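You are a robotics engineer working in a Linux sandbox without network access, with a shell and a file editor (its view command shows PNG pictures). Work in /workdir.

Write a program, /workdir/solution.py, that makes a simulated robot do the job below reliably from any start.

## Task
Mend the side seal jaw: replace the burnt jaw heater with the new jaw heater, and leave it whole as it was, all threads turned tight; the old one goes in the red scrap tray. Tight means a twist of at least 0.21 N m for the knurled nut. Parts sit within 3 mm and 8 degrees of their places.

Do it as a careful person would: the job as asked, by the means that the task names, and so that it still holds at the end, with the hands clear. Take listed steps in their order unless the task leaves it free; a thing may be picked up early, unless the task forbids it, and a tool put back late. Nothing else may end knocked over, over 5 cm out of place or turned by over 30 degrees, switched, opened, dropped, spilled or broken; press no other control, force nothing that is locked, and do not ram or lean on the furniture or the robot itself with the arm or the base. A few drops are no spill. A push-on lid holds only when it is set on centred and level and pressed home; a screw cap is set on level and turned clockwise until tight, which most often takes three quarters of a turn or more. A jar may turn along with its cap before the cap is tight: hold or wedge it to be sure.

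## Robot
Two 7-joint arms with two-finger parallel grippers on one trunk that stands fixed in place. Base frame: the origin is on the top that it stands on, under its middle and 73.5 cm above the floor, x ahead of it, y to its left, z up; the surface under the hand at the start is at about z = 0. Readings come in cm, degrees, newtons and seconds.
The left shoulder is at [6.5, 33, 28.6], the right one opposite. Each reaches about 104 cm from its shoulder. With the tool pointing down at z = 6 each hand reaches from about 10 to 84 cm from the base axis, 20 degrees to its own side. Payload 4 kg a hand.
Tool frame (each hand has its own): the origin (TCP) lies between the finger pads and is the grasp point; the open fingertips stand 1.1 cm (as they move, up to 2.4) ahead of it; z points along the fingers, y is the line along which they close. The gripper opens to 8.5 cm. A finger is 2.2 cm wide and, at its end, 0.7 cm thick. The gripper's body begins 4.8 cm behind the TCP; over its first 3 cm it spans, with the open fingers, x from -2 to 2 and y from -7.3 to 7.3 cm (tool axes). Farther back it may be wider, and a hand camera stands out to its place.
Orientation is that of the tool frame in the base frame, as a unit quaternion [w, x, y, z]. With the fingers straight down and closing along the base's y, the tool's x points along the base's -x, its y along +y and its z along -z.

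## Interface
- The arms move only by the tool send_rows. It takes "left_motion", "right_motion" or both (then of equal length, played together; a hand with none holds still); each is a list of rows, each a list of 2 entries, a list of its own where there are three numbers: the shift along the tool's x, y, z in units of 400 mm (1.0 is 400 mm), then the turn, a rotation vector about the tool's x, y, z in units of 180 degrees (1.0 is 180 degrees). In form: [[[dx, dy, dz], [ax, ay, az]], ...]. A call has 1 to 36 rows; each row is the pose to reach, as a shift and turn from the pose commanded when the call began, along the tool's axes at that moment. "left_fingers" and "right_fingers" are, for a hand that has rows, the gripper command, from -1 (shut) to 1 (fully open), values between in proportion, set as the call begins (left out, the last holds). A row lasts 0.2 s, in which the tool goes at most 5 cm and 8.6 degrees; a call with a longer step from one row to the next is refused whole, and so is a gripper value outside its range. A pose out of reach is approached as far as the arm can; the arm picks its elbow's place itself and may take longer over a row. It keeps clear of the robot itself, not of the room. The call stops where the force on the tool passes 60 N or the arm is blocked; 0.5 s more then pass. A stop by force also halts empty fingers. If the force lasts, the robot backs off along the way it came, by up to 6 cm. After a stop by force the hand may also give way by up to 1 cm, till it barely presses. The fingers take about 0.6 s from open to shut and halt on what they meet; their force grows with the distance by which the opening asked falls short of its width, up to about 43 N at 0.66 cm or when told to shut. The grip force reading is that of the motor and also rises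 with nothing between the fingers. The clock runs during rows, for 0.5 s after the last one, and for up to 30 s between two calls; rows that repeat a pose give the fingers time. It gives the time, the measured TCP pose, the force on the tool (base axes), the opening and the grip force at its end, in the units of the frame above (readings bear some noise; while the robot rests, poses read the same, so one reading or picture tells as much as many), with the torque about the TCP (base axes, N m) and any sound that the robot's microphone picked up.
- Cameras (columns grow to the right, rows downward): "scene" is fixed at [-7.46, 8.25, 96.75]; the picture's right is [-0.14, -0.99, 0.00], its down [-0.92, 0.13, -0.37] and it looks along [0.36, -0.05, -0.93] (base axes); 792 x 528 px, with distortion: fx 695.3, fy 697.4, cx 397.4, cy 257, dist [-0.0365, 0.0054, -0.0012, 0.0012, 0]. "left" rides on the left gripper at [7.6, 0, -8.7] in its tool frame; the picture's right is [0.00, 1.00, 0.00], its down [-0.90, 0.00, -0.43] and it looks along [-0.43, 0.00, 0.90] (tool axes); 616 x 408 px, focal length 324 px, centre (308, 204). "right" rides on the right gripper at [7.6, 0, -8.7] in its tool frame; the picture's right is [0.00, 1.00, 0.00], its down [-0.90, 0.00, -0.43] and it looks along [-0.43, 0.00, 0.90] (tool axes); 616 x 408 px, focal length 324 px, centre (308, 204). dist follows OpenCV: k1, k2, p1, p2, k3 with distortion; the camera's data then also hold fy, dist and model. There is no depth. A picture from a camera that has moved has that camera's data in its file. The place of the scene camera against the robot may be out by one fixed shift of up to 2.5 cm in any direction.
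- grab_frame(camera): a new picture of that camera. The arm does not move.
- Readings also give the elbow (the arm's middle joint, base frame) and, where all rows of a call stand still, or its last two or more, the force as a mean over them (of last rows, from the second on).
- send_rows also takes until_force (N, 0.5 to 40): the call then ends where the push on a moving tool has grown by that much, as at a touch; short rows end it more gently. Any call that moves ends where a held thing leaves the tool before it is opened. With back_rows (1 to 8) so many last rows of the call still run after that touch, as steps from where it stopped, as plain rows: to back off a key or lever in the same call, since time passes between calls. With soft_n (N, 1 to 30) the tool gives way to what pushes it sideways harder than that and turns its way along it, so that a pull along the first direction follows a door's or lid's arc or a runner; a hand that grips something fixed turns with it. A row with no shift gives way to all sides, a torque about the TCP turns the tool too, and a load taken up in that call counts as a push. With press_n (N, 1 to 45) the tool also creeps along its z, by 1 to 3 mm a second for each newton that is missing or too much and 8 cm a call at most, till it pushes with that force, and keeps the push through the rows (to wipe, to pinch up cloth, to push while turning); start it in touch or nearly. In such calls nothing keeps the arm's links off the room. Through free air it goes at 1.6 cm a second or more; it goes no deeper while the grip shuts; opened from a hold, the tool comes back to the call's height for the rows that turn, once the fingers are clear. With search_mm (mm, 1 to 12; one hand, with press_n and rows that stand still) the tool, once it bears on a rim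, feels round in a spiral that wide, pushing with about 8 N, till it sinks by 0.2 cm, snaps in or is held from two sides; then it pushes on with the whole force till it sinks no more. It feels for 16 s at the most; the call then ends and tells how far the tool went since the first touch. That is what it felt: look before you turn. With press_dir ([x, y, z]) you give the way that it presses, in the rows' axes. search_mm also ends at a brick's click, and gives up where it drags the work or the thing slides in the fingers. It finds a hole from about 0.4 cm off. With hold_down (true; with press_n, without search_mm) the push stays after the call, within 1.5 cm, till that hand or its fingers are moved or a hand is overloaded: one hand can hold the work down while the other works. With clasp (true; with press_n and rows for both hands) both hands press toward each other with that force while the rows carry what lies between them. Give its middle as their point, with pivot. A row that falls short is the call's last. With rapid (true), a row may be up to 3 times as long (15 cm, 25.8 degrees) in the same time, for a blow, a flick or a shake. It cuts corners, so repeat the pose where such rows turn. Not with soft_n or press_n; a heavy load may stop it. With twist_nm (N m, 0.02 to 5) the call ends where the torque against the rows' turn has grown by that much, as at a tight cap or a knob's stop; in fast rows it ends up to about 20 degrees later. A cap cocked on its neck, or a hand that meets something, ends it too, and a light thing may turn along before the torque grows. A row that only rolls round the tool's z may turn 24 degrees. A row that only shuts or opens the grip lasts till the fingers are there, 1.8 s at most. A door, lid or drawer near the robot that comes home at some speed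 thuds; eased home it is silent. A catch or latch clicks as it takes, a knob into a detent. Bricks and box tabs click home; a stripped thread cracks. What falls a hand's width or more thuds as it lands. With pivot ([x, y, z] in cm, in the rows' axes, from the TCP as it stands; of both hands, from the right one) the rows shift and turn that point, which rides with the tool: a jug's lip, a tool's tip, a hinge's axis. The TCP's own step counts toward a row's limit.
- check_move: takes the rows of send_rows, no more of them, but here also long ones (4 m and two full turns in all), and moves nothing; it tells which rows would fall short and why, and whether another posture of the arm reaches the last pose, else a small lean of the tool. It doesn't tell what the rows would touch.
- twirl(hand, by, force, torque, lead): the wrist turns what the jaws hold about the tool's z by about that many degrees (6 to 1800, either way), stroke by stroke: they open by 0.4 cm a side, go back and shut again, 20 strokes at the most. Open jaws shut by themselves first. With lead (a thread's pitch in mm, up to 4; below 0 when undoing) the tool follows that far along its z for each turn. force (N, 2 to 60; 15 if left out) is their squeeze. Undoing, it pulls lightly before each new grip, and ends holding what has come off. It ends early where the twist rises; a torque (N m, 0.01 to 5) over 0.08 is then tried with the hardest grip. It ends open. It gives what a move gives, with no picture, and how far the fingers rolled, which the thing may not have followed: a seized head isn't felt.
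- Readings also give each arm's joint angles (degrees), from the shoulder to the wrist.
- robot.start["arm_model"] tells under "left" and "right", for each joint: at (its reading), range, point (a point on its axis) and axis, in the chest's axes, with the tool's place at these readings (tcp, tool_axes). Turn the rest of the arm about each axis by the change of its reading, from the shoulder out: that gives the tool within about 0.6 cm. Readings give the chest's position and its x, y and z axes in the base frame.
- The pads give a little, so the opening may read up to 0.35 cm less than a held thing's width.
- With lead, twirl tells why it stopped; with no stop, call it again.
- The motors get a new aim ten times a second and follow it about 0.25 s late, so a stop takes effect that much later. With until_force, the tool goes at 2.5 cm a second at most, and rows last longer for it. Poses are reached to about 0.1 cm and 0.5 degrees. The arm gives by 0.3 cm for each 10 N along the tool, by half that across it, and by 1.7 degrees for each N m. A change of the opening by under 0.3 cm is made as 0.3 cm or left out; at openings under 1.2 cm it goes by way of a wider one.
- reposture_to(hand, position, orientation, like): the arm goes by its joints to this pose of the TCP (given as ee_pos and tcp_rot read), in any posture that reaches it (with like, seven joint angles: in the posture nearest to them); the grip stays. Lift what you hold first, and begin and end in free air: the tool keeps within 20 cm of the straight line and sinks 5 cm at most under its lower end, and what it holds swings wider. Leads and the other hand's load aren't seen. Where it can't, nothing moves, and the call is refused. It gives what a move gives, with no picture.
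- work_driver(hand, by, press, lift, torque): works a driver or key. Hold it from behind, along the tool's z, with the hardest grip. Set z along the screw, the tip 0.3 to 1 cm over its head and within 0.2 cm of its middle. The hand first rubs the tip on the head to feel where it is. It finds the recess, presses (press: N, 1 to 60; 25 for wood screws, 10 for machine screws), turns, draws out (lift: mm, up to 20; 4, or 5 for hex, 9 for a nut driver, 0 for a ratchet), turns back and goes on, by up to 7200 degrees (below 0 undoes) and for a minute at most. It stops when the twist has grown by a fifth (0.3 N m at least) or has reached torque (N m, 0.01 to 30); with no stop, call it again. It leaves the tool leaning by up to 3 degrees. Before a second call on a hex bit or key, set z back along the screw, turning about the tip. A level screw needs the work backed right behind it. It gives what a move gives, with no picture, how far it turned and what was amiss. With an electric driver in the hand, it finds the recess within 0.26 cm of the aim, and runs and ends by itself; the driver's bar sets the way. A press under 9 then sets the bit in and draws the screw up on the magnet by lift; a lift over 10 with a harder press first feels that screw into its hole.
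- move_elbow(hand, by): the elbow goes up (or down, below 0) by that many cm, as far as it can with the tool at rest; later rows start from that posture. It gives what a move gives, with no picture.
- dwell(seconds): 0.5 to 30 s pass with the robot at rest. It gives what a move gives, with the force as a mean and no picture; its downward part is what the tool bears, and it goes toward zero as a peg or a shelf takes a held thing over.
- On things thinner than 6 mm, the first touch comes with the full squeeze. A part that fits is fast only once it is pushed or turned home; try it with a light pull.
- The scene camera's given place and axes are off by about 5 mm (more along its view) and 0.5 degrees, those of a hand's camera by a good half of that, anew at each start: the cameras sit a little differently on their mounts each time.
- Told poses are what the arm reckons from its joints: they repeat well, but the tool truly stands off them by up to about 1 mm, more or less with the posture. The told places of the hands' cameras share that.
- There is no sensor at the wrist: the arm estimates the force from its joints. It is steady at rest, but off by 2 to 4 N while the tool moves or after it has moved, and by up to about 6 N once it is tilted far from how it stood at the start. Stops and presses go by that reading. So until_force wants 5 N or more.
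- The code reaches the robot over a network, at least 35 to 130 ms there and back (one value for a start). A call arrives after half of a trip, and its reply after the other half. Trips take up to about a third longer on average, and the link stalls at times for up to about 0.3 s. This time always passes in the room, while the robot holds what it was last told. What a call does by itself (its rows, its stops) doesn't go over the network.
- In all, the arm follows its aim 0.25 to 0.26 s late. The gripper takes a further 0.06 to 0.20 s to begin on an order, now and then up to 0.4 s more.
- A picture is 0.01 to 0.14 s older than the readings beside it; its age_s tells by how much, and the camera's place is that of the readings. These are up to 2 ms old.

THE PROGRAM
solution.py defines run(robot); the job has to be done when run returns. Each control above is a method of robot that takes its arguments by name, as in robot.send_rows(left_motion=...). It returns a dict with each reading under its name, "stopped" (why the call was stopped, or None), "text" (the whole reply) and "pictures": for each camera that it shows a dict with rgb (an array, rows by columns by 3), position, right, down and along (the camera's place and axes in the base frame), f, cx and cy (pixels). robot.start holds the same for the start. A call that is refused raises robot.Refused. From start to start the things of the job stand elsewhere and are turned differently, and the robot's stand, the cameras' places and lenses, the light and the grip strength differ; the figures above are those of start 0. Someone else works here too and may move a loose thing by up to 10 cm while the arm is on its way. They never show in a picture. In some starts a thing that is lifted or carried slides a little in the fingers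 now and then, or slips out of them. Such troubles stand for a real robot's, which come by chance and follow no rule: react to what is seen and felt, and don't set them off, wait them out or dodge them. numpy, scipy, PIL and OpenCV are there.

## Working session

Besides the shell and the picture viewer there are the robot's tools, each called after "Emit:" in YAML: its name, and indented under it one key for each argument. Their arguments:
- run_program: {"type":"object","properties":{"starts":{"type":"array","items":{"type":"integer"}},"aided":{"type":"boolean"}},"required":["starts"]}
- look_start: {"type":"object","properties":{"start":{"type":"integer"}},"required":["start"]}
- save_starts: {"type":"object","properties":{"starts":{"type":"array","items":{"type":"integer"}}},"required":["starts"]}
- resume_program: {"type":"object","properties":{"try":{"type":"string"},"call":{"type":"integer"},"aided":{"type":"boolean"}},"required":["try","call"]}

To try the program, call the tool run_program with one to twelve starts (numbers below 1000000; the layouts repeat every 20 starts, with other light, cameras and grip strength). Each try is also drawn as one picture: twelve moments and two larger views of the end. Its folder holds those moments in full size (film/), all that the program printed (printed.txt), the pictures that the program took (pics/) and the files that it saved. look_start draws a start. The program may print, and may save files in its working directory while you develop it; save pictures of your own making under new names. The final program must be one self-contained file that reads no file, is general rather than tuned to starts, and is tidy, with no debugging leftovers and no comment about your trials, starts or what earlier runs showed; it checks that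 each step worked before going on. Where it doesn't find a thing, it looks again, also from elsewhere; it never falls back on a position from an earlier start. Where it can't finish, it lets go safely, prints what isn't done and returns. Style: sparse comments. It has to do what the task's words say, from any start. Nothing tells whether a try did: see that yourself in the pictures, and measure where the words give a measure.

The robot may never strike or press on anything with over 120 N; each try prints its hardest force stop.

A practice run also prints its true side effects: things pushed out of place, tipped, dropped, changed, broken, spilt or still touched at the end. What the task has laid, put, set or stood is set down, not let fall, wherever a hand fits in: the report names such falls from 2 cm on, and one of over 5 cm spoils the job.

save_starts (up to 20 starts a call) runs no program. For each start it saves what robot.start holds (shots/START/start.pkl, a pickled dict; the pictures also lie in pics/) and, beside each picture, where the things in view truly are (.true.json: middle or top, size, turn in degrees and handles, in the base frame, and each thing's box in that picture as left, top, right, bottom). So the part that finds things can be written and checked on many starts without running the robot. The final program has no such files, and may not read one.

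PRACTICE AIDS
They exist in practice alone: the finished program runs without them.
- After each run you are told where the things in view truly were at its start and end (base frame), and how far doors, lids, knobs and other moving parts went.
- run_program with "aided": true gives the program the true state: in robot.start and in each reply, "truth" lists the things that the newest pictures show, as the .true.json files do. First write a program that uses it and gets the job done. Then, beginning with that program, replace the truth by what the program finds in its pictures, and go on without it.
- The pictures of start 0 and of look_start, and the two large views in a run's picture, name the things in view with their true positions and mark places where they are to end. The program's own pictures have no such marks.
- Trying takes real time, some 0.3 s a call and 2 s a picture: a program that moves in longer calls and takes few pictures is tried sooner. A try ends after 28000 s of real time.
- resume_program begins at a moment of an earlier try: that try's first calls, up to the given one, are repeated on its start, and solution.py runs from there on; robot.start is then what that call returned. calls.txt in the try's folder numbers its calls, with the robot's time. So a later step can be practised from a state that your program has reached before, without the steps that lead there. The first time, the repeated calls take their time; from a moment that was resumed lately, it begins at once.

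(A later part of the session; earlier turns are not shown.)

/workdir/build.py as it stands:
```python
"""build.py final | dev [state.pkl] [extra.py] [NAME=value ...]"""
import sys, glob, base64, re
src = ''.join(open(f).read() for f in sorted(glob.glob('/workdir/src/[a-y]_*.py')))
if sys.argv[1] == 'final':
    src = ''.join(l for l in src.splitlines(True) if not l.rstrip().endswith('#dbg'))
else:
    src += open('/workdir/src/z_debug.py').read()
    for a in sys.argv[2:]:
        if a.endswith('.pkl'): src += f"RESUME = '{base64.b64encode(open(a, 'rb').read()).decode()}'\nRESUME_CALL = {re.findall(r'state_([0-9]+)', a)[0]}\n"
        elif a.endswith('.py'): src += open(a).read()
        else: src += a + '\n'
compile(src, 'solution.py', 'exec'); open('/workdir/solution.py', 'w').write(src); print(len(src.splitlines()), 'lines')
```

View /workdir/runs/026_start215/film.png

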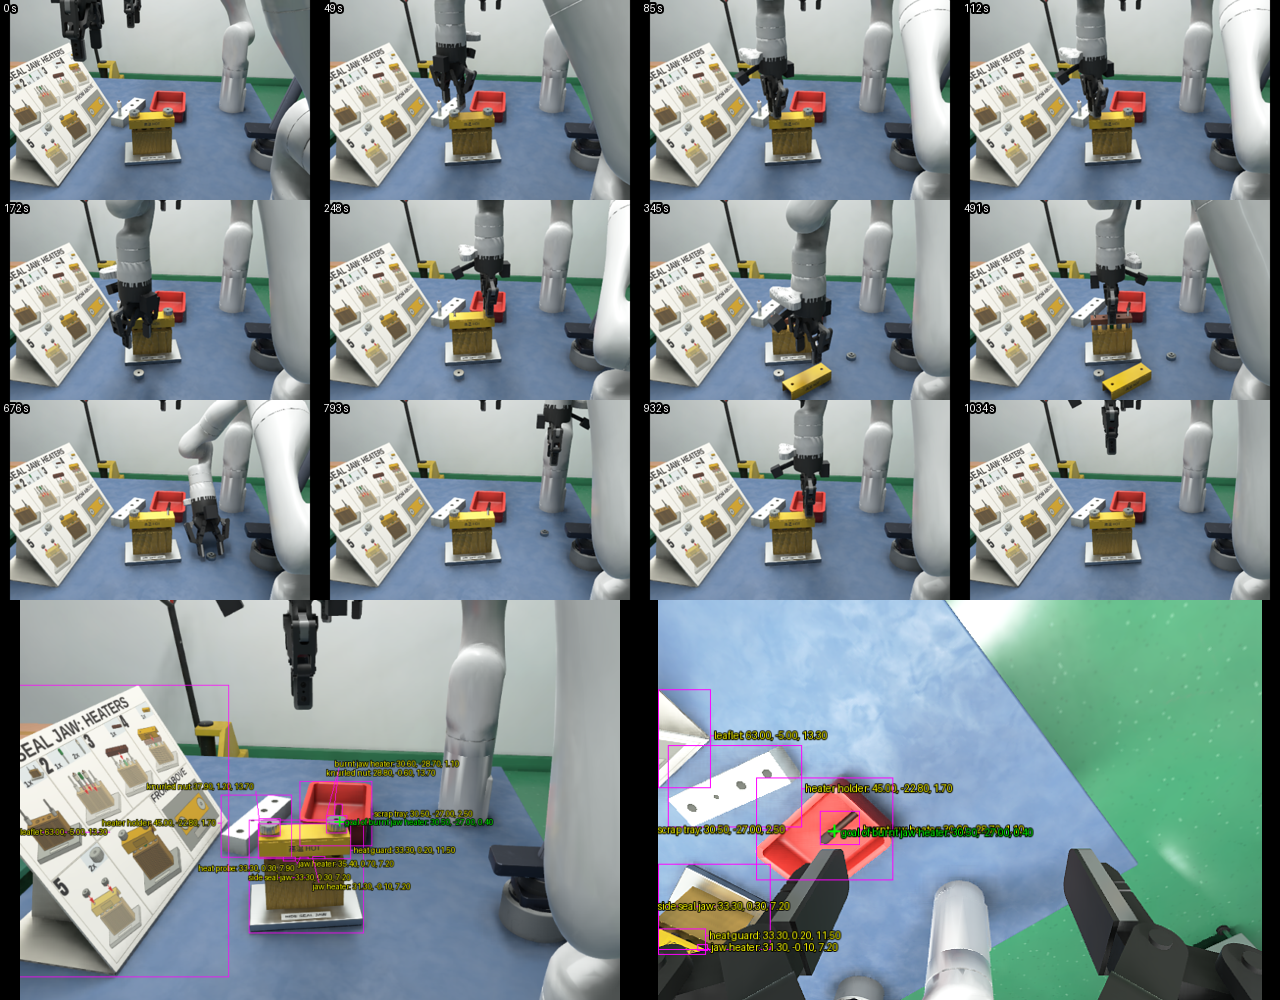

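```bash
cd /workdir && cut -c1-190 runs/026_start215/log.txt | head -150
```

```text
STEP fit the second nut call 303 t 688.1
  304 t689.8 send_rows l n5 [15.29, -10.38, 22.11] yp[15.0, -7.0] g8.49 F[1.0, 0.7, -2.0] J[71, 23, -2, 94, -7, 63, 95]   
  305 t691.0 send_rows l n3 [15.05, -10.59, 24.0] yp[1.0, -0.0] g8.49 F[0.7, -0.4, -1.3] J[75, 22, -4, 92, 2, 66, 99]   
  306 t691.0 grab_frame l n [15.05, -10.59, 24.0] yp[1.0, -0.0] g8.49 F[0.7, -0.4, -1.3] J[75, 22, -4, 92, 2, 66, 99]   view 0
  307 t694.6 send_rows l n15 [14.96, -10.62, 23.97] yp[-258.0, 0.0] g8.49 F[1.2, -0.1, -1.1] J[90, 22, 17, 92, -7, 67, 6]   
  308 t694.6 grab_frame l n [14.96, -10.62, 23.97] yp[-258.0, 0.0] g8.49 F[1.2, -0.1, -1.1] J[90, 22, 17, 92, -7, 67, 6]   view 1
  309 t698.3 send_rows l n15 [15.03, -10.58, 24.0] yp[-159.0, 0.0] g8.49 F[1.4, -1.0, -0.9] J[106, 25, 40, 93, -17, 68, -83]   
  310 t698.3 grab_frame l n [15.03, -10.58, 24.0] yp[-159.0, 0.0] g8.49 F[1.4, -1.0, -0.9] J[106, 25, 40, 93, -17, 68, -83]   view 2
candidate second nut [-2.24, -22.85, 0.8] u [-0.0, -0.0, -1.0] score 0.76 sup 0.77 err [-0.04, 0.05, 0.0] tilt 180
  311 t701.0 send_rows l n1 [15.0, -10.6, 26.39] yp[-159.0, 0.0] g8.49 F[0.1, -0.1, -1.7] J[106, 23, 41, 90, -16, 72, -84]   
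  312 t703.4 send_rows l n9 [-2.29, -22.93, 30.05] yp[-178.0, -0.0] g8.49 F[0.1, -0.4, -0.7] J[113, 38, 32, 56, -19, 90, -88]   
  313 t704.3 send_rows l n1 [-2.14, -22.78, 29.62] yp[-179.0, 0.0] g8.49 F[1.2, -0.6, -0.5] J[113, 38, 32, 58, -19, 89, -88]   
  314 t704.3 grab_frame l n [-2.14, -22.78, 29.62] yp[-179.0, 0.0] g8.49 F[1.2, -0.6, -0.5] J[113, 38, 32, 58, -19, 89, -88]   view 3
  315 t705.2 send_rows l n1 [-2.14, -22.8, 30.1] yp[-179.0, 0.0] g8.49 F[0.7, -0.2, -1.9] J[112, 38, 32, 57, -19, 90, -88]   
  316 t709.0 send_rows l n16 [-1.76, -19.89, 21.65] yp[81.0, -0.0] g8.49 F[1.8, -0.2, -0.4] J[104, 34, 10, 76, -6, 70, 5]   
  317 t709.7 send_rows l n1 [-1.78, -19.91, 21.04] yp[82.0, 0.0] g8.49 F[0.8, -0.1, 0.9] J[104, 35, 10, 76, -6, 70, 4]   
  318 t709.7 grab_frame l n [-1.78, -19.91, 21.04] yp[82.0, 0.0] g8.49 F[0.8, -0.1, 0.9] J[104, 35, 10, 76, -6, 70, 4]   view 4
  319 t711.0 send_rows l n3 [-1.81, -19.85, 26.47] yp[82.0, 0.0] g8.49 F[1.9, 0.4, -1.7] J[104, 33, 9, 70, -5, 78, 4]   
  320 t714.6 send_rows l n15 [-2.25, -22.88, 30.08] yp[-18.0, 0.0] g8.49 F[0.8, 1.0, -0.2] J[93, 37, -11, 56, 7, 88, 96]   
  321 t715.3 send_rows l n1 [-2.25, -22.87, 29.61] yp[-18.0, -0.0] g8.49 F[-0.2, -0.2, 0.2] J[93, 38, -11, 56, 6, 88, 96]   
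  322 t715.3 grab_frame l n [-2.25, -22.87, 29.61] yp[-18.0, -0.0] g8.49 F[-0.2, -0.2, 0.2] J[93, 38, -11, 56, 6, 88, 96]   view 5
examine second nut [-2.21, -22.98, 0.8] u [0.0, -0.0, 1.0] score 0.82 sup 0.60 err [-0.01, -0.08, 0.0] tilt 180
leaning second nut [-2.1, -22.88, 0.41] u [-0.16, -0.08, 0.98] score 0.86 sup 0.74 err [0.1, 0.02, -0.39] tilt 180 BIG
seen 23 True second nut [-2.21, -22.98, 0.8] u [0.0, -0.0, 1.0] score 0.82  err [-0.01, -0.08, 0.0] tilt 180
  323 t717.5 send_rows l n1 [-2.24, -22.88, 30.15] yp[-18.0, -0.0] g8.49 F[0.7, 0.2, -1.5] J[93, 37, -11, 55, 6, 88, 96]   
  324 t721.1 send_rows l n15 [-1.78, -20.02, 26.36] yp[81.0, 0.0] g5.49 F[0.6, -1.8, -0.1] J[103, 33, 9, 69, -5, 78, 4]   
  325 t722.3 send_rows l n3 [-1.69, -20.05, 21.09] yp[81.0, 0.0] g5.49 F[-0.2, -0.2, 0.2] J[104, 35, 10, 76, -6, 70, 5]   
  326 t722.3 grab_frame l n [-1.69, -20.05, 21.09] yp[81.0, 0.0] g5.49 F[-0.2, -0.2, 0.2] J[104, 35, 10, 76, -6, 70, 5]   view 6
sight second nut [-2.2, -22.96, 0.8] u [0.0, -0.0, 1.0] score 0.92 sup 0.92 err [0.0, -0.06, 0.0] tilt 180
  327 t725.4 send_rows l n3 [-1.76, -19.96, 27.27] yp[81.0, -0.0] g5.49 F[1.1, -0.5, -1.1] J[104, 32, 10, 68, -5, 79, 4]   
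  328 t727.0 send_rows l n5 [-1.98, -20.57, 27.55] yp[46.0, 7.0] g3.88 F[1.5, -1.2, -1.4] J[102, 38, 4, 59, 1, 89, 35]   
  329 t728.5 send_rows l n5 [-2.38, -21.06, 31.22] yp[11.0, 13.0] g3.88 F[1.2, 1.0, -0.4] J[104, 38, -2, 52, 13, 95, 64]   
  330 t730.1 send_rows l n5 [-2.76, -21.58, 31.21] yp[-25.0, 20.0] g3.88 F[0.4, -0.3, -1.6] J[106, 32, -8, 65, 25, 83, 89]   
  331 t731.4 send_rows l n4 [-2.87, -21.87, 31.29] yp[-53.0, 25.0] g3.88 F[-0.2, 0.6, -1.0] J[102, 25, -13, 80, 30, 66, 110]   
  332 t734.7 send_rows l n13 [-3.12, -21.94, 6.28] yp[-53.0, 25.0] g3.88 F[0.9, -0.6, -0.6] J[95, 46, -25, 99, 65, 43, 71]   
  333 t737.0 send_rows l n7 [-2.96, -21.89, 2.85] yp[-53.0, 25.0] g3.88 F[0.5, -0.7, -0.5] J[94, 50, -26, 100, 72, 42, 64] until_force   
  334 t737.0 grab_frame l n [-2.96, -21.89, 2.85] yp[-53.0, 25.0] g3.88 F[0.5, -0.7, -0.5] J[94, 50, -26, 100, 72, 42, 64]   view 7
shows second nut 0.50 second nut [-2.61, -22.43, 0.8] u [-0.0, -0.0, 1.0] score 0.47 sup 0.50 err [-0.41, 0.47, 0.0] tilt 180 BIG
  335 t738.0 send_rows l n1 [-3.29, -21.43, 2.78] yp[-53.0, 25.0] g3.88 F[0.0, -0.8, -1.1] J[94, 51, -28, 101, 73, 44, 62]   
  336 t739.0 send_rows l n1 [-3.31, -21.42, 2.76] yp[-53.0, 25.0] g2.76 F[-0.2, -0.8, -1.0] J[94, 51, -28, 101, 73, 44, 62]   
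  337 t744.5 send_rows l n24 [-3.29, -21.4, 31.28] yp[-53.0, 25.0] g2.76 F[-0.6, -0.3, -2.3] J[84, 30, -44, 80, 46, 74, 98]   
  338 t746.2 send_rows l n5 [-1.33, -20.84, 28.5] yp[-17.0, 25.0] g2.76 F[-0.2, 0.4, -0.7] J[94, 38, -33, 68, 43, 88, 68]   
  339 t747.8 send_rows l n5 [0.72, -20.27, 28.5] yp[19.0, 25.0] g2.76 F[-1.1, -0.6, -2.2] J[97, 46, -25, 51, 36, 104, 46]   
  340 t749.3 send_rows l n5 [2.82, -19.79, 28.63] yp[56.0, 25.0] g2.76 F[1.0, 0.6, -2.6] J[95, 53, -15, 33, 21, 118, 23]   
SHORT 341 d out of reach, approached as far as the arm can: row 1 (row 1: the arm would meet the other arm; short by 0.2 cm and 3.0 degrees)
  341 t750.1 send_rows l n5 [2.97, -19.65, 28.6] yp[60.0, 25.0] g2.76 F[0.2, -0.3, -1.6] J[97, 52, -5, 34, 14, 117, 22]   
SHORT 342 d out of reach, approached as far as the arm can: row 1 (row 1: the arm would meet the other arm; short by 0.5 cm and 7.0 degrees)
  342 t750.9 send_rows l n10 [3.02, -19.65, 28.51] yp[60.0, 25.0] g2.76 F[0.5, -0.2, -1.4] J[97, 52, -5, 34, 14, 117, 22]   
SHORT 343 d out of reach, approached as far as the arm can: row 1 (row 1: the arm would meet the other arm; short by 0.5 cm and 8.0 degrees)
  343 t751.6 send_rows l n14 [3.01, -19.65, 28.51] yp[60.0, 25.0] g2.76 F[0.5, -0.2, -1.4] J[97, 52, -5, 34, 14, 117, 22]   
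SHORT 344 d out of reach, approached as far as the arm can: row 1 (row 1: the arm would meet the other arm; short by 0.5 cm and 8.0 degrees)
  344 t752.4 send_rows l n24 [3.01, -19.64, 28.51] yp[60.0, 25.0] g2.76 F[0.5, -0.2, -1.4] J[97, 52, -5, 34, 14, 117, 22]   
SHORT 345 d out of reach, approached as far as the arm can: row 1 (row 1: the arm would meet the other arm; short by 1.2 cm and 7.0 degrees)
  345 t753.2 send_rows l n21 [3.01, -19.64, 28.51] yp[60.0, 25.0] g2.76 F[0.6, -0.2, -1.4] J[97, 52, -5, 34, 14, 117, 22]   
SHORT 346 d out of reach, approached as far as the arm can: row 1 (row 1: the arm would meet the other arm; short by 1.2 cm and 7.0 degrees)
  346 t754.0 send_rows l n21 [3.01, -19.65, 28.51] yp[60.0, 25.0] g2.76 F[0.6, -0.2, -1.4] J[97, 52, -5, 34, 14, 117, 22]   
SHORT 347 d out of reach, approached as far as the arm can: row 1 (row 1: the arm would meet the other arm; short by 1.2 cm and 7.0 degrees)
  347 t754.8 send_rows l n21 [3.01, -19.64, 28.51] yp[60.0, 25.0] g2.76 F[0.5, -0.2, -1.4] J[97, 52, -5, 34, 14, 117, 22]   
SHORT 348 d out of reach, approached as far as the arm can: row 1 (row 1: the arm would meet the other arm; short by 1.2 cm and 7.0 degrees)
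  348 t755.6 send_rows l n21 [3.01, -19.64, 28.51] yp[60.0, 25.0] g2.76 F[0.6, -0.2, -1.4] J[97, 52, -5, 34, 14, 117, 22]   
SHORT 349 reach, approached as far as the arm can: row 1 (row 1: joint 6 at its end (1 is at the shoulder); short by 0.7 cm and 0.0 degrees)
  349 t756.8 send_rows l n7 [2.98, -19.59, 29.24] yp[60.0, 25.0] g2.76 F[0.7, -0.9, -2.6] J[103, 52, 17, 33, -1, 118, 30]   
  350 t759.8 reposture_to l n [3.35, -13.58, 40.01] yp[87.0, 0.0] g2.73 F[0.2, -0.5, -1.6] J[94, 22, 1, 63, 0, 96, 1]   
OOPS the arm fell short call 350
    self.take(part)
    ~~~~~~~~~^^^^^^
  File "solution.py", line 1352, in take
    self.improve(part, part is not self.burnt)
    ~~~~~~~~~~~~^^^^^^^^^^^^^^^^^^^^^^^^^^^^^^
  File "solution.py", line 1180, in improve
    return self.put_down(part, move[2])
           ~~~~~~~~~~~~~^^^^^^^^^^^^^^^
  File "solution.py", line 1154, in put_down
    self.travel(tool.raised(3))
    ~~~~~~~~~~~^^^^^^^^^^^^^^^^
  File "solution.py", line 803, in travel
    raise Failed('the arm fell short')
<run_path>.Failed: the arm fell short

  351 t763.2 send_rows l n10 [8.27, -13.69, 24.19] yp[-240.0, 14.0] g2.73 F[1.4, -1.3, -1.5] J[88, 34, 7, 74, -9, 86, -19]   
  352 t765.8 send_rows l n9 [12.34, -13.71, 6.35] yp[-213.0, 25.0] g2.73 F[0.9, -0.8, -1.1] J[77, 52, 9, 79, -23, 72, -25]   
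  353 t766.5 send_rows l n1 [12.41, -13.73, 5.76] yp[-213.0, 25.0] g2.73 F[1.8, -0.3, -0.3] J[77, 52, 9, 80, -23, 71, -25]   
  354 t766.5 grab_frame l n [12.41, -13.73, 5.76] yp[-213.0, 25.0] g2.73 F[1.8, -0.3, -0.3] J[77, 52, 9, 80, -23, 71, -25]   view 8
flip False -0.07 second nut [11.38, -13.07, 4.16] u [-0.0, -0.01, -1.0] score 0.46  err [0.48, -0.37, 0.46] tilt 176 BIG
hold second nut [11.23, -12.97, 3.63] u [0.0, 0.01, 1.0] score 0.54 sup 0.55 err [0.33, -0.27, -0.07] tilt 176 BIG
  355 t771.3 send_rows l n19 [12.44, -13.78, 2.83] yp[-213.0, 25.0] g2.76 F[1.8, -0.7, 0.6] J[77, 54, 8, 80, -23, 68, -24] until_force stopped in row 18 (left hand): the force on the tool ch
  356 t772.5 send_rows l n1 [12.34, -13.69, 2.84] yp[-213.0, 25.0] g4.56 F[1.9, -0.6, -0.2] J[77, 54, 8, 81, -23, 68, -24]   
  357 t773.2 send_rows l n1 [12.34, -13.7, 4.95] yp[-213.0, 25.0] g4.56 F[1.4, -0.7, -1.8] J[77, 52, 8, 80, -23, 70, -25]   
  358 t775.6 send_rows l n8 [11.61, -13.27, 26.27] yp[-183.0, 9.0] g8.53 F[1.1, 0.3, -2.6] J[91, 26, 22, 84, -18, 76, -64]   
  359 t776.7 send_rows l n3 [11.23, -12.95, 26.4] yp[-163.0, -0.0] g8.53 F[1.5, -1.1, -0.6] J[102, 24, 28, 86, -11, 73, -90]   
  360 t777.5 send_rows l n1 [11.18, -12.94, 25.9] yp[-163.0, 0.0] g8.53 F[1.9, 0.0, 0.1] J[102, 24, 28, 87, -12, 72, -89]   
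  361 t777.5 grab_frame l n [11.18, -12.94, 25.9] yp[-163.0, 0.0] g8.53 F[1.9, 0.0, 0.1] J[102, 24, 28, 87, -12, 72, -89]   view 9
  362 t778.4 send_rows l n1 [11.17, -12.88, 26.34] yp[-163.0, 0.0] g8.53 F[1.2, 0.2, -1.7] J[102, 24, 28, 86, -12, 73, -89]   
  363 t782.0 send_rows l n15 [11.1, -12.94, 21.63] yp[-264.0, 0.0] g8.53 F[1.5, -0.7, -0.3] J[87, 25, 5, 91, -2, 64, 2]   
  364 t783.5 send_rows l n5 [11.17, -12.93, 12.62] yp[-264.0, 0.0] g8.53 F[0.6, -0.4, 0.1] J[86, 32, 3, 99, -3, 49, 3]   
  365 t783.5 grab_frame l n [11.17, -12.93, 12.62] yp[-264.0, 0.0] g8.53 F[0.6, -0.4, 0.1] J[86, 32, 3, 99, -3, 49, 3]   view 10
  366 t785.0 send_rows l n4 [11.2, -12.91, 21.69] yp[-264.0, -0.0] g8.53 F[0.2, 0.9, -0.7] J[86, 25, 5, 91, -2, 64, 3]   
  367 t788.6 send_rows l n15 [11.23, -12.92, 26.38] yp[-4.0, -0.0] g8.53 F[-0.5, 0.6, -0.5] J[71, 24, -18, 85, 8, 72, 93]   
  368 t789.7 send_rows l n3 [11.09, -12.9, 21.08] yp[-4.0, -0.0] g8.53 F[0.1, 0.2, 1.0] J[73, 27, -16, 91, 8, 63, 93]   
  369 t789.7 grab_frame l n [11.09, -12.9, 21.08] yp[-4.0, -0.0] g8.53 F[0.1, 0.2, 1.0] J[73, 27, -16, 91, 8, 63, 93]   view 11
examine second nut [10.82, -12.69, 0.81] u [0.0, 0.0, -1.0] score 0.78 sup 0.62 
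leaning second nut [10.84, -12.68, 0.77] u [0.07, -0.01, -1.0] score 0.79 sup 0.76 
seen 43 True second nut [10.82, -12.69, 0.81] u [0.0, 0.0, -1.0] score 0.78  
  370 t792.9 send_rows l n3 [11.05, -12.88, 26.47] yp[-4.0, 0.0] g8.53 F[1.0, 0.8, -1.5] J[72, 24, -18, 85, 7, 72, 93]   
  371 t795.2 send_rows l n9 [11.59, -12.7, 11.53] yp[2.0, -34.0] g4.93 F[1.2, -0.4, 0.6] J[49, 46, -24, 92, -18, 59, 121]   
  372 t796.6 send_rows l n4 [11.93, -12.57, 6.02] yp[6.0, -55.0] g4.93 F[1.8, -1.4, -0.3] J[37, 64, -29, 88, -25, 62, 134]   
  373 t798.8 send_rows l n8 [11.9, -12.6, 2.45] yp[6.0, -55.0] g4.93 F[0.8, -2.3, 0.8] J[38, 67, -27, 87, -25, 61, 137] until_force   
  374 t798.8 grab_frame l n [11.9, -12.6, 2.45] yp[6.0, -55.0] g4.93 F[0.8, -2.3, 0.8] J[38, 67, -27, 87, -25, 61, 137]   view 12
shows second nut 0.75 second nut [10.77, -12.69, 0.81] u [0.0, -0.0, -1.0] score 0.77 sup 0.75 
  375 t800.7 send_rows l n1 [11.92, -12.6, 2.48] yp[6.0, -55.0] g2.79 F[1.0, -2.7, 0.1] J[38, 68, -27, 86, -25, 61, 136]   
  376 t805.4 send_rows l n7 [11.92, -12.57, 9.81] yp[6.0, -55.0] g2.79 F[1.2, -2.5, -1.6] J[37, 60, -29, 88, -26, 66, 131]   
  377 t807.8 send_rows l n9 [14.52, -8.79, 24.05] yp[38.0, -42.0] g2.79 F[1.2, -0.1, -2.9] J[26, 24, -30, 111, -39, 53, 113]   
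  378 t809.4 send_rows l n5 [16.49, -4.43, 25.74] yp[70.0, -29.0] g2.79 F[0.3, -0.6, -2.6] J[32, 4, -25, 121, -33, 42, 76]   
  379 t811.1 send_rows l n5 [18.22, -0.12, 25.15] yp[-257.0, -16.0] g2.79 F[1.2, -0.4, -0.8] J[38, 0, -29, 120, -4, 44, 13]   
  380 t813.5 send_rows l n9 [20.16, 3.94, 10.69] yp[-223.0, -4.0] g2.79 F[0.2, -0.7, -0.8] J[51, 21, -18, 128, 16, 30, -39]   
  381 t815.0 send_rows l n5 [22.43, 8.13, 10.8] yp[-188.0, 10.0] g2.79 F[0.9, -0.6, -2.2] J[38, 23, -15, 124, -1, 40, -43]   
  382 t816.8 send_rows l n6 [24.5, 12.36, 6.52] yp[-152.0, 22.0] g2.79 F[0.5, -0.2, -1.0] J[18, 32, -13, 129, -21, 34, -39]   
  383 t819.4 send_rows l n10 [26.62, 16.43, 6.08] yp[-114.0, 35.0] g2.79 F[-0.2, 0.2, -1.8] J[-16, 38, -22, 138, -47, 27, -23]   
  384 t820.1 send_rows l n1 [26.61, 16.34, 5.57] yp[-114.0, 35.0] g2.79 F[0.8, 0.2, -0.5] J[-15, 39, -22, 138, -47, 26, -23]   
  385 t820.1 grab_frame l n [26.61, 16.34, 5.57] yp[-114.0, 35.0] g2.79 F[0.8, 0.2, -0.5] J[-15, 39, -22, 138, -47, 26, -23]   view 13
flip False -0.11 second nut [25.88, 14.75, 4.53] u [0.41, 0.91, 0.0] score 0.35  err [-0.02, -0.05, 0.13] tilt 90
hold second nut [25.94, 14.85, 4.42] u [-0.41, -0.91, -0.0] score 0.46 sup 0.70 err [0.04, 0.05, 0.02] tilt 90
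  386 t824.5 send_rows l n20 [26.6, 16.42, 2.58] yp[-114.0, 35.0] g2.79 F[0.6, -0.5, -0.3] J[-17, 46, -25, 138, -50, 19, -17] until_force stopped in row 18 (left hand): the force on the tool
  387 t825.5 send_rows l n1 [26.59, 16.42, 2.57] yp[-114.0, 35.0] g4.59 F[0.0, -0.5, -0.3] J[-17, 46, -25, 138, -50, 19, -17]   
  388 t826.5 send_rows l n2 [26.58, 16.46, 5.25] yp[-114.0, 35.0] g4.59 F[-0.5, 0.3, -2.8] J[-15, 40, -22, 138, -48, 25, -22]   
  389 t828.4 send_rows l n5 [25.96, 14.9, 13.46] yp[-122.0, 0.0] g8.49 F[1.2, 0.5, -1.3] J[58, 11, 20, 133, -7, 36, -92]   
  390 t829.2 send_rows l n1 [25.97, 14.98, 13.43] yp[-122.0, -0.0] g8.49 F[0.8, 0.3, -1.5] J[59, 12, 20, 133, -6, 36, -92]   
  391 t829.2 grab_frame l n [25.97, 14.98, 13.43] yp[-122.0, -0.0] g8.49 F[0.8, 0.3, -1.5] J[59, 12, 20, 133, -6, 36, -92]   view 14
  392 t832.9 send_rows l n15 [25.93, 14.92, 13.42] yp[-223.0, 0.0] g8.49 F[0.5, -0.1, -0.3] J[40, 12, -2, 132, 0, 36, 0]   
  393 t832.9 grab_frame l n [25.93, 14.92, 13.42] yp[-223.0, 0.0] g8.49 F[0.5, -0.1, -0.3] J[40, 12, -2, 132, 0, 36, 0]   view 15
  394 t836.5 send_rows l n15 [25.82, 14.92, 13.36] yp[38.0, 0.0] g8.49 F[1.9, -0.3, -0.6] J[25, 13, -20, 132, 8, 36, 91]   
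  395 t836.5 grab_frame l n [25.82, 14.92, 13.36] yp[38.0, 0.0] g8.49 F[1.9, -0.3, -0.6] J[25, 13, -20, 132, 8, 36, 91]   view 16
examine second nut [25.76, 14.93, 1.42] u [-0.43, -0.9, -0.0] score 0.55 sup 0.62 err [0.06, -0.07, 0.02] tilt 90
leaning second nut [25.77, 14.91, 1.37] u [-0.44, -0.9, 0.02] score 0.57 sup 0.66 err [0.07, -0.09, -0.03] tilt 90
seen 37 True second nut [25.76, 14.93, 1.42] u [-0.43, -0.9, -0.0] score 0.55  err [0.06, -0.07, 0.02] tilt 90
  396 t843.5 send_rows l n5 [25.6, 14.42, 8.31] yp[57.0, 25.0] g4.87 F[0.3, -0.5, 0.3] J[72, 29, 7, 129, 28, 40, 32]   
  397 t844.6 send_rows l n3 [25.33, 14.15, 6.41] yp[64.0, 35.0] g4.87 F[0.1, -0.8, -0.1] J[78, 39, 9, 122, 26, 48, 24]   
  398 t846.8 send_rows l n8 [25.41, 14.15, 2.88] yp[65.0, 35.0] g4.87 F[1.1, -0.2, -0.2] J[78, 44, 9, 122, 27, 43, 21] until_force   
  399 t846.8 grab_frame l n [25.41, 14.15, 2.88] yp[65.0, 35.0] g4.87 F[1.1, -0.2, -0.2] J[78, 44, 9, 122, 27, 43, 21]   view 17
shows second nut 0.60 second nut [25.72, 14.9, 1.42] u [-0.45, -0.89, -0.0] score 0.40 sup 0.60 err [0.02, -0.1, 0.02] tilt 90
  400 t848.2 send_rows l n1 [25.42, 14.15, 2.9] yp[65.0, 35.0] g2.79 F[1.4, -0.3, 0.0] J[78, 44, 9, 122, 27, 43, 21]   
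  401 t851.1 send_rows l n3 [25.4, 14.14, 6.38] yp[65.0, 35.0] g2.79 F[0.2, -0.5, -2.1] J[77, 39, 8, 122, 26, 48, 23]   
  402 t853.3 send_rows l n8 [34.29, 17.57, 6.47] yp[70.0, 7.0] g2.79 F[1.1, 0.5, -0.9] J[37, 28, 3, 127, 12, 27, 66]   
  403 t855.0 send_rows l n5 [43.01, 20.93, 6.21] yp[69.0, -22.0] g2.79 F[0.5, 0.4, -2.3] J[-16, 40, -25, 112, -8, 36, 112]   
  404 t856.5 send_rows l n5 [51.75, 24.27, 5.97] yp[66.0, -50.0] g2.79 F[-1.0, -0.5, -1.8] J[-30, 65, -33, 79, -12, 70, 128]   
  405 t857.4 send_rows l n1 [53.49, 24.96, 5.89] yp[65.0, -55.0] g2.79 F[-1.4, -1.0, -1.1] J[-30, 71, -34, 70, -12, 78, 129]   
  406 t858.2 send_rows l n1 [53.66, 25.04, 4.61] yp[65.0, -56.0] g2.79 F[0.2, 0.6, -0.7] J[-30, 73, -34, 68, -12, 78, 129]   
  407 t858.2 grab_frame l n [53.66, 25.04, 4.61] yp[65.0, -56.0] g2.79 F[0.2, 0.6, -0.7] J[-30, 73, -34, 68, -12, 78, 129]   view 18
flip False -0.26 second nut [53.0, 23.65, 4.06] u [-0.0, -0.0, -1.0] score 0.40  err [0.0, -0.05, 0.26] tilt 1
hold second nut [53.02, 23.69, 3.79] u [0.0, 0.0, 1.0] score 0.66 sup 0.62 err [0.02, -0.01, -0.01] tilt 1
```

```bash
cd /workdir && python3 build.py final && cp solution.py old/solution_final_3.py && grep -n "dbg\|note(\|trace(\|open(" solution.py; python3 -m pyflakes solution.py 2>/dev/null
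```

```text
1498 lines
```

Emit:
run_program:
  starts: [300,301,302,303,304,305,306,307,308,309]

```text
start 300: the program ran to its end; ended at 791 s after 331 calls; force stops 0; side effects: none; picture: runs/027_start300/film.png
truly, at the start (base frame, cm): side seal jaw middle [28.8, 14.5, 7.2], turned -64.0 degrees; jaw heater middle [43.1, -14.4, 5.0], turned -121.0 degrees; jaw heater middle [29.7, 12.6, 7.2], turned -64.0 degrees; terminal bar middle [28.8, 14.5, 11.8], turned -64.0 degrees; heat guard middle [28.8, 14.5, 11.5], turned -64.0 degrees; knurled nut middle [26.8, 18.6, 13.7], turned -64.0 degrees; knurled nut middle [30.8, 10.4, 13.7], turned -64.0 degrees; burnt jaw heater middle [27.9, 16.4, 7.2], turned -64.0 degrees; red scrap tray top [25.5, -22.0, 0.4], turned -90.0 degrees; leaflet middle [54.7, 15.5, 13.3], turned -89.0 degrees; heater holder middle [39.6, -20.1, 1.7], turned -121.0 degrees; scrap tray middle [25.5, -22.0, 2.5], turned -90.0 degrees
truly, at the end (base frame, cm): side seal jaw middle [28.8, 14.5, 7.2], turned -65.0 degrees; jaw heater middle [27.9, 16.4, 7.2], turned -134.0 degrees; jaw heater middle [29.7, 12.6, 7.2], turned -65.0 degrees; terminal bar middle [28.8, 14.5, 11.7], turned -65.0 degrees; heat guard middle [28.8, 14.5, 11.5], turned -65.0 degrees; knurled nut middle [26.8, 18.7, 13.7], turned -103.0 degrees; knurled nut middle [30.8, 10.4, 13.7], turned 120.0 degrees; burnt jaw heater middle [25.4, -23.8, 1.1], turned -101.0 degrees; leaflet middle [54.7, 15.5, 13.3], turned -89.0 degrees
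The heater is replaced and both nuts are tight.

start 301: the program ran to its end; ended at 795 s after 337 calls; force stops 0; side effects: none; picture: runs/027_start301/film.png
truly, at the start (base frame, cm): side seal jaw middle [40.8, 9.5, 7.2], turned -115.0 degrees; jaw heater middle [51.0, -6.6, 5.0], turned -119.0 degrees; jaw heater middle [39.9, 7.6, 7.2], turned -115.0 degrees; terminal bar middle [40.8, 9.5, 11.8], turned -115.0 degrees; heat guard middle [40.8, 9.5, 11.5], turned -115.0 degrees; knurled nut middle [42.8, 13.6, 13.7], turned -115.0 degrees; knurled nut middle [38.9, 5.3, 13.7], turned -115.0 degrees; burnt jaw heater middle [41.7, 11.4, 7.2], turned -115.0 degrees; red scrap tray top [30.5, -17.0, 0.4], turned -90.0 degrees; scrap tray middle [30.5, -17.0, 2.5], turned -90.0 degrees; heater holder middle [47.8, -12.5, 1.7], turned -119.0 degrees; leaflet middle [66.3, 9.5, 13.3], turned -89.0 degrees
truly, at the end (base frame, cm): side seal jaw middle [40.8, 9.4, 7.2], turned -116.0 degrees; jaw heater middle [41.7, 11.3, 7.2], turned 167.0 degrees; jaw heater middle [39.9, 7.5, 7.2], turned -116.0 degrees; terminal bar middle [40.9, 9.4, 11.7], turned -116.0 degrees; heat guard middle [40.8, 9.4, 11.5], turned -115.0 degrees; knurled nut middle [42.8, 13.6, 13.7], turned -123.0 degrees; knurled nut middle [38.8, 5.3, 13.7], turned 84.0 degrees; burnt jaw heater middle [30.5, -18.8, 1.1], turned -123.0 degrees; red scrap tray top [30.5, -17.0, 0.4], turned -90.0 degrees; leaflet middle [66.3, 9.5, 13.3], turned -89.0 degrees; heater holder middle [47.8, -12.5, 1.7], turned -119.0 degrees; scrap tray middle [30.5, -17.0, 2.5], turned -90.0 degrees
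The heater is replaced and both nuts are tight.

start 302: the program ran to its end; ended at 795 s after 334 calls; force stops 0; side effects: none; picture: runs/027_start302/film.png
truly, at the start (base frame, cm): side seal jaw middle [29.0, 21.1, 7.2], turned -104.0 degrees; jaw heater middle [51.7, -11.1, 5.0], turned -98.0 degrees; jaw heater middle [28.5, 19.1, 7.2], turned -104.0 degrees; terminal bar middle [29.0, 21.1, 11.8], turned -104.0 degrees; heat guard middle [29.0, 21.1, 11.5], turned -104.0 degrees; knurled nut middle [30.1, 25.6, 13.7], turned -104.0 degrees; knurled nut middle [27.9, 16.7, 13.7], turned -104.0 degrees; burnt jaw heater middle [29.5, 23.2, 7.2], turned -104.0 degrees; red scrap tray top [30.5, -17.0, 0.4], turned -90.0 degrees; scrap tray middle [30.5, -17.0, 2.5], turned -90.0 degrees; leaflet middle [64.4, 22.5, 13.3], turned -92.0 degrees; heater holder middle [50.8, -17.7, 1.7], turned -98.0 degrees
truly, at the end (base frame, cm): side seal jaw middle [29.0, 21.1, 7.2], turned -104.0 degrees; jaw heater middle [29.5, 23.2, 7.2], turned -157.0 degrees; jaw heater middle [28.5, 19.1, 7.2], turned -104.0 degrees; terminal bar middle [29.0, 21.1, 11.7], turned -104.0 degrees; heat guard middle [29.1, 21.0, 11.5], turned -104.0 degrees; knurled nut middle [30.1, 25.6, 13.7], turned 172.0 degrees; knurled nut middle [27.9, 16.7, 13.7], turned 87.0 degrees; burnt jaw heater middle [30.4, -15.3, 1.1], turned -144.0 degrees; red scrap tray top [30.5, -17.0, 0.4], turned -90.0 degrees; leaflet middle [64.4, 22.5, 13.3], turned -92.0 degrees
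The heater is replaced and both nuts are tight.

start 303: the program ran to its end; ended at 752 s after 334 calls; force stops 0; side effects: none; picture: runs/027_start303/film.png
truly, at the start (base frame, cm): side seal jaw middle [31.4, 31.5, 7.2], turned -125.0 degrees; jaw heater middle [48.9, -6.4, 5.0], turned -100.0 degrees; terminal bar middle [31.4, 31.5, 11.8], turned -125.0 degrees; heat guard middle [31.4, 31.5, 11.5], turned -125.0 degrees; knurled nut middle [34.1, 35.2, 13.7], turned -125.0 degrees; knurled nut middle [28.8, 27.7, 13.7], turned -125.0 degrees; red scrap tray top [30.5, -12.0, 0.4], turned -90.0 degrees; scrap tray middle [30.5, -12.0, 2.5], turned -90.0 degrees; heater holder middle [47.8, -13.0, 1.7], turned -100.0 degrees; leaflet middle [64.8, 20.2, 13.3], turned -94.0 degrees
truly, at the end (base frame, cm): side seal jaw middle [31.5, 31.4, 7.2], turned -125.0 degrees; terminal bar middle [31.5, 31.4, 11.7], turned -125.0 degrees; heat guard middle [31.5, 31.4, 11.5], turned -125.0 degrees; knurled nut middle [34.2, 35.2, 13.7], turned 117.0 degrees; knurled nut middle [28.8, 27.7, 13.7], turned 67.0 degrees; burnt jaw heater middle [30.4, -10.5, 1.1], turned 169.0 degrees; red scrap tray top [30.5, -12.0, 0.4], turned -90.0 degrees; leaflet middle [64.8, 20.2, 13.3], turned -94.0 degrees
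The heater is replaced and both nuts are tight.

start 304: the program ran to its end; ended at 805 s after 365 calls; force stops 0; side effects: none; picture: runs/027_start304/film.png
truly, at the start (base frame, cm): side seal jaw middle [33.8, 5.5, 7.2], turned -54.0 degrees; jaw heater middle [41.1, -12.5, 5.0], turned -61.0 degrees; jaw heater middle [35.1, 3.8, 7.2], turned -54.0 degrees; heat probe middle [33.8, 5.5, 7.9], turned -54.0 degrees; terminal bar middle [33.8, 5.5, 11.8], turned -54.0 degrees; heat guard middle [33.8, 5.5, 11.5], turned -54.0 degrees; knurled nut middle [31.2, 9.2, 13.7], turned -54.0 degrees; knurled nut middle [36.5, 1.8, 13.7], turned -54.0 degrees; burnt jaw heater middle [32.6, 7.2, 7.2], turned -54.0 degrees; red scrap tray top [30.5, -27.0, 0.4], turned -90.0 degrees; heater holder middle [44.3, -18.4, 1.7], turned -61.0 degrees; scrap tray middle [30.5, -27.0, 2.5], turned -90.0 degrees; leaflet middle [65.8, 2.4, 13.3], turned -91.0 degrees
truly, at the end (base frame, cm): side seal jaw middle [33.8, 5.4, 7.2], turned -54.0 degrees; jaw heater middle [32.6, 7.1, 7.2], turned -63.0 degrees; jaw heater middle [35.1, 3.7, 7.2], turned -54.0 degrees; heat probe middle [33.8, 5.4, 7.9], turned -54.0 degrees; terminal bar middle [33.8, 5.4, 11.7], turned -54.0 degrees; heat guard middle [33.9, 5.4, 11.5], turned -54.0 degrees; knurled nut middle [31.1, 9.1, 13.7], turned -70.0 degrees; knurled nut middle [36.5, 1.7, 13.7], turned 106.0 degrees; burnt jaw heater middle [30.7, -28.5, 1.1], turned -13.0 degrees; red scrap tray top [30.5, -27.0, 0.4], turned -90.0 degrees; leaflet middle [65.8, 2.4, 13.3], turned -91.0 degrees; heater holder middle [44.3, -18.4, 1.7], turned -61.0 degrees; scrap tray middle [30.5, -27.0, 2.5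], turned -90.0 degrees
the heat guard slipped out of the fingers; trying again
the fingers met something above the heat guard; trying again
The heater is replaced and both nuts are tight.

start 305: the program ran to its end; ended at 781 s after 345 calls; force stops 0; side effects: none; picture: runs/027_start305/film.png
truly, at the start (base frame, cm): side seal jaw middle [29.7, 9.3, 7.2], turned -120.0 degrees; jaw heater middle [46.7, -4.4, 5.0], turned -97.0 degrees; terminal bar middle [29.7, 9.3, 11.8], turned -120.0 degrees; heat guard middle [29.7, 9.3, 11.5], turned -120.0 degrees; knurled nut middle [32.0, 13.2, 13.7], turned -120.0 degrees; knurled nut middle [27.4, 5.3, 13.7], turned -120.0 degrees; burnt jaw heater middle [30.8, 11.1, 7.2], turned -120.0 degrees; red scrap tray top [30.5, -17.0, 0.4], turned -90.0 degrees; heater holder middle [45.9, -11.1, 1.7], turned -97.0 degrees; scrap tray middle [30.5, -17.0, 2.5], turned -90.0 degrees; leaflet middle [64.9, 3.1, 13.3], turned -86.0 degrees
truly, at the end (base frame, cm): side seal jaw middle [29.6, 9.3, 7.2], turned -121.0 degrees; terminal bar middle [29.6, 9.3, 11.7], turned -121.0 degrees; heat guard middle [29.6, 9.3, 11.5], turned -120.0 degrees; knurled nut middle [32.0, 13.2, 13.7], turned 145.0 degrees; knurled nut middle [27.3, 5.3, 13.7], turned 132.0 degrees; burnt jaw heater middle [30.4, -14.7, 1.1], turned -158.0 degrees; red scrap tray top [30.5, -17.0, 0.4], turned -90.0 degrees; heater holder middle [45.9, -11.1, 1.7], turned -97.0 degrees; scrap tray middle [30.5, -17.0, 2.5], turned -90.0 degrees; leaflet middle [64.9, 3.1, 13.3], turned -86.0 degrees
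the second nut is not between the fingers; trying again
The heater is replaced and both nuts are tight.

start 306: the program ran to its end; ended at 829 s after 370 calls; force stops 0; side effects: none; picture: runs/027_start306/film.png
truly, at the start (base frame, cm): side seal jaw middle [13.3, 3.5, 7.2], turned -71.0 degrees; jaw heater middle [36.4, -8.8, 5.0], turned -81.0 degrees; terminal bar middle [13.3, 3.5, 11.8], turned -71.0 degrees; heat guard middle [13.3, 3.5, 11.5], turned -71.0 degrees; knurled nut middle [11.7, 7.9, 13.7], turned -71.0 degrees; knurled nut middle [14.8, -0.8, 13.7], turned -71.0 degrees; leaflet middle [55.7, -1.0, 13.3], turned -90.0 degrees; heater holder middle [37.5, -15.5, 1.7], turned -81.0 degrees; scrap tray middle [20.5, -22.0, 2.5], turned -90.0 degrees
truly, at the end (base frame, cm): side seal jaw middle [13.3, 3.5, 7.2], turned -71.0 degrees; terminal bar middle [13.3, 3.5, 11.7], turned -71.0 degrees; heat guard middle [13.2, 3.4, 11.5], turned -71.0 degrees; knurled nut middle [11.7, 7.8, 13.7], turned 162.0 degrees; knurled nut middle [14.8, -0.9, 13.7], turned -169.0 degrees; burnt jaw heater middle [20.0, -24.5, 1.1], turned -172.0 degrees; red scrap tray top [20.5, -22.0, 0.4], turned -90.0 degrees; scrap tray middle [20.5, -22.0, 2.5], turned -90.0 degrees; heater holder middle [37.5, -15.5, 1.7], turned -81.0 degrees
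The heater is replaced and both nuts are tight.

start 307: the program ran to its end; ended at 779 s after 347 calls; force stops 0; side effects: none; picture: runs/027_start307/film.png
truly, at the start (base frame, cm): side seal jaw middle [22.2, 19.8, 7.2], turned -29.0 degrees; jaw heater middle [39.8, -10.3, 5.0], turned -79.0 degrees; heat guard middle [22.2, 19.8, 11.5], turned -29.0 degrees; knurled nut middle [18.2, 22.0, 13.7], turned -29.0 degrees; knurled nut middle [26.2, 17.6, 13.7], turned -29.0 degrees; red scrap tray top [25.5, -22.0, 0.4], turned -90.0 degrees; leaflet middle [59.2, 5.8, 13.3], turned -89.0 degrees; heater holder middle [41.2, -16.9, 1.7], turned -79.0 degrees; scrap tray middle [25.5, -22.0, 2.5], turned -90.0 degrees
truly, at the end (base frame, cm): side seal jaw middle [22.2, 19.8, 7.2], turned -29.0 degrees; jaw heater middle [20.4, 20.8, 7.2], turned -141.0 degrees; terminal bar middle [22.2, 19.8, 11.7], turned -29.0 degrees; heat guard middle [22.1, 19.8, 11.5], turned -29.0 degrees; knurled nut middle [18.2, 22.0, 13.7], turned 166.0 degrees; knurled nut middle [26.2, 17.6, 13.7], turned 165.0 degrees; burnt jaw heater middle [25.5, -24.5, 1.1], turned 158.0 degrees; red scrap tray top [25.5, -22.0, 0.4], turned -90.0 degrees
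the terminal bar is not between the fingers; trying again
The heater is replaced and both nuts are tight.

start 308: the program ran to its end; ended at 833 s after 333 calls; force stops 0; side effects: none; picture: runs/027_start308/film.png
truly, at the start (base frame, cm): side seal jaw middle [35.0, 11.6, 7.2], turned -90.0 degrees; jaw heater middle [43.0, -3.1, 5.0], turned -105.0 degrees; terminal bar middle [35.0, 11.6, 11.8], turned -90.0 degrees; heat guard middle [35.0, 11.6, 11.5], turned -90.0 degrees; knurled nut middle [35.0, 16.2, 13.7], turned -90.0 degrees; knurled nut middle [35.1, 7.0, 13.7], turned -90.0 degrees; red scrap tray top [25.5, -12.0, 0.4], turned -90.0 degrees; heater holder middle [41.3, -9.7, 1.7], turned -105.0 degrees; leaflet middle [60.6, 19.9, 13.3], turned -87.0 degrees; scrap tray middle [25.5, -12.0, 2.5], turned -90.0 degrees
truly, at the end (base frame, cm): side seal jaw middle [35.0, 11.6, 7.2], turned -90.0 degrees; jaw heater middle [35.0, 13.7, 7.2], turned -150.0 degrees; terminal bar middle [35.1, 11.5, 11.7], turned -89.0 degrees; heat guard middle [35.1, 11.6, 11.5], turned -89.0 degrees; knurled nut middle [35.0, 16.2, 13.7], turned -165.0 degrees; knurled nut middle [35.1, 7.0, 13.7], turned -81.0 degrees; burnt jaw heater middle [25.4, -13.8, 1.1], turned -48.0 degrees; leaflet middle [60.6, 19.9, 13.3], turned -87.0 degrees; heater holder middle [41.3, -9.7, 1.7], turned -105.0 degrees; scrap tray middle [25.5, -12.0, 2.5], turned -90.0 degrees
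The heater is replaced and both nuts are tight.

start 309: the program ran to its end; ended at 767 s after 330 calls; force stops 0; side effects: none; picture: runs/027_start309/film.png
truly, at the start (base frame, cm): side seal jaw middle [22.7, 16.3, 7.2], turned -138.0 degrees; jaw heater middle [51.0, -9.7, 5.0], turned -118.0 degrees; jaw heater middle [21.2, 14.9, 7.2], turned -138.0 degrees; heat probe middle [22.7, 16.3, 7.9], turned -138.0 degrees; terminal bar middle [22.7, 16.3, 11.8], turned -138.0 degrees; heat guard middle [22.7, 16.3, 11.5], turned -138.0 degrees; knurled nut middle [26.1, 19.4, 13.7], turned -138.0 degrees; knurled nut middle [19.3, 13.2, 13.7], turned -138.0 degrees; burnt jaw heater middle [24.3, 17.7, 7.2], turned -138.0 degrees; red scrap tray top [30.5, -12.0, 0.4], turned -90.0 degrees; scrap tray middle [30.5, -12.0, 2.5], turned -90.0 degrees; heater holder middle [47.8, -15.7, 1.7], turned -118.0 degrees; leaflet middle [59.0, 20.9, 13.3], turned -94.0 degrees
truly, at the end (base frame, cm): side seal jaw middle [22.8, 16.2, 7.2], turned -137.0 degrees; jaw heater middle [24.3, 17.6, 7.2], turned -103.0 degrees; jaw heater middle [21.2, 14.8, 7.2], turned -137.0 degrees; heat probe middle [22.8, 16.2, 7.9], turned -137.0 degrees; terminal bar middle [22.8, 16.2, 11.7], turned -137.0 degrees; heat guard middle [22.8, 16.2, 11.5], turned -137.0 degrees; knurled nut middle [26.1, 19.3, 13.7], turned 51.0 degrees; knurled nut middle [19.4, 13.1, 13.7], turned 39.0 degrees; burnt jaw heater middle [30.5, -14.0, 1.1], turned -168.0 degrees; red scrap tray top [30.5, -12.0, 0.4], turned -90.0 degrees; scrap tray middle [30.5, -12.0, 2.5], turned -90.0 degrees; leaflet middle [59.0, 20.9, 13.3], turned -94.0 degrees
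The heater is replaced and both nuts are tight.
```

```bash
cd /workdir && cat dev/chk.py; python3 dev/chk.py 027
```

```text
"""chk.py RUN: per try, the tray after scrapping, the jaw before and after the swap, and the last picture."""
import sys, glob, json, cv2, numpy as np
rows=[]
for d in sorted(glob.glob(f'/workdir/runs/{sys.argv[1]}_start*'), key=lambda s:int(s.split('start')[-1])):
    P=[]
    for f in sorted(glob.glob(d+'/pics/*.png')):
        if 'scene' in f: continue
        im=cv2.imread(f).astype(int); j=json.load(open(f[:-4]+'.json')); b,g,r=np.moveaxis(im,2,0)
        red=((r>g*1.7)&(r>b*1.7)&(r>110)); pos=np.array(j['position'])
        c=im[60:260,230:390]; green=((c[...,1]>c[...,2]*1.35)&(c[...,1]>c[...,0]*1.05)).sum(); yellow=((c[...,2]>c[...,0]*1.4)&(c[...,1]>c[...,0]*1.3)).sum()
        P.append(dict(f=f,red=red.sum(),z=pos[2],green=green,yellow=yellow,im=im.astype(np.uint8)))
    n=len(P); tray=max(P[n//3:],key=lambda p:p['red']*(p['z']<27))
    k=P.index(tray) if False else [i for i,p in enumerate(P) if p is tray][0]
    bare=[i for i,p in enumerate(P) if abs(p['z']-28.7)<1.2 and 25<p['green']<500 and p['yellow']>900]
    pick=[P[bare[0]] if bare else P[0], tray, P[[i for i in bare if i>k][0]] if [i for i in bare if i>k] else P[0], P[-1]]
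    ims=[p['im'][:340,138:478] if p is not tray else cv2.resize(p['im'],(513,340)) for p in pick]
    row=np.hstack(ims); cv2.putText(row,d.split('/')[-1],(4,20),0,0.7,(255,0,255),2); rows.append(cv2.resize(row,None,fx=0.55,fy=0.55,interpolation=cv2.INTER_AREA))
if len(rows)%2: rows.append(rows[0]*0)
h=len(rows)//2; cv2.imwrite('/tmp/chk.png',np.hstack([np.vstack(rows[:h]),np.vstack(rows[h:])]))
```

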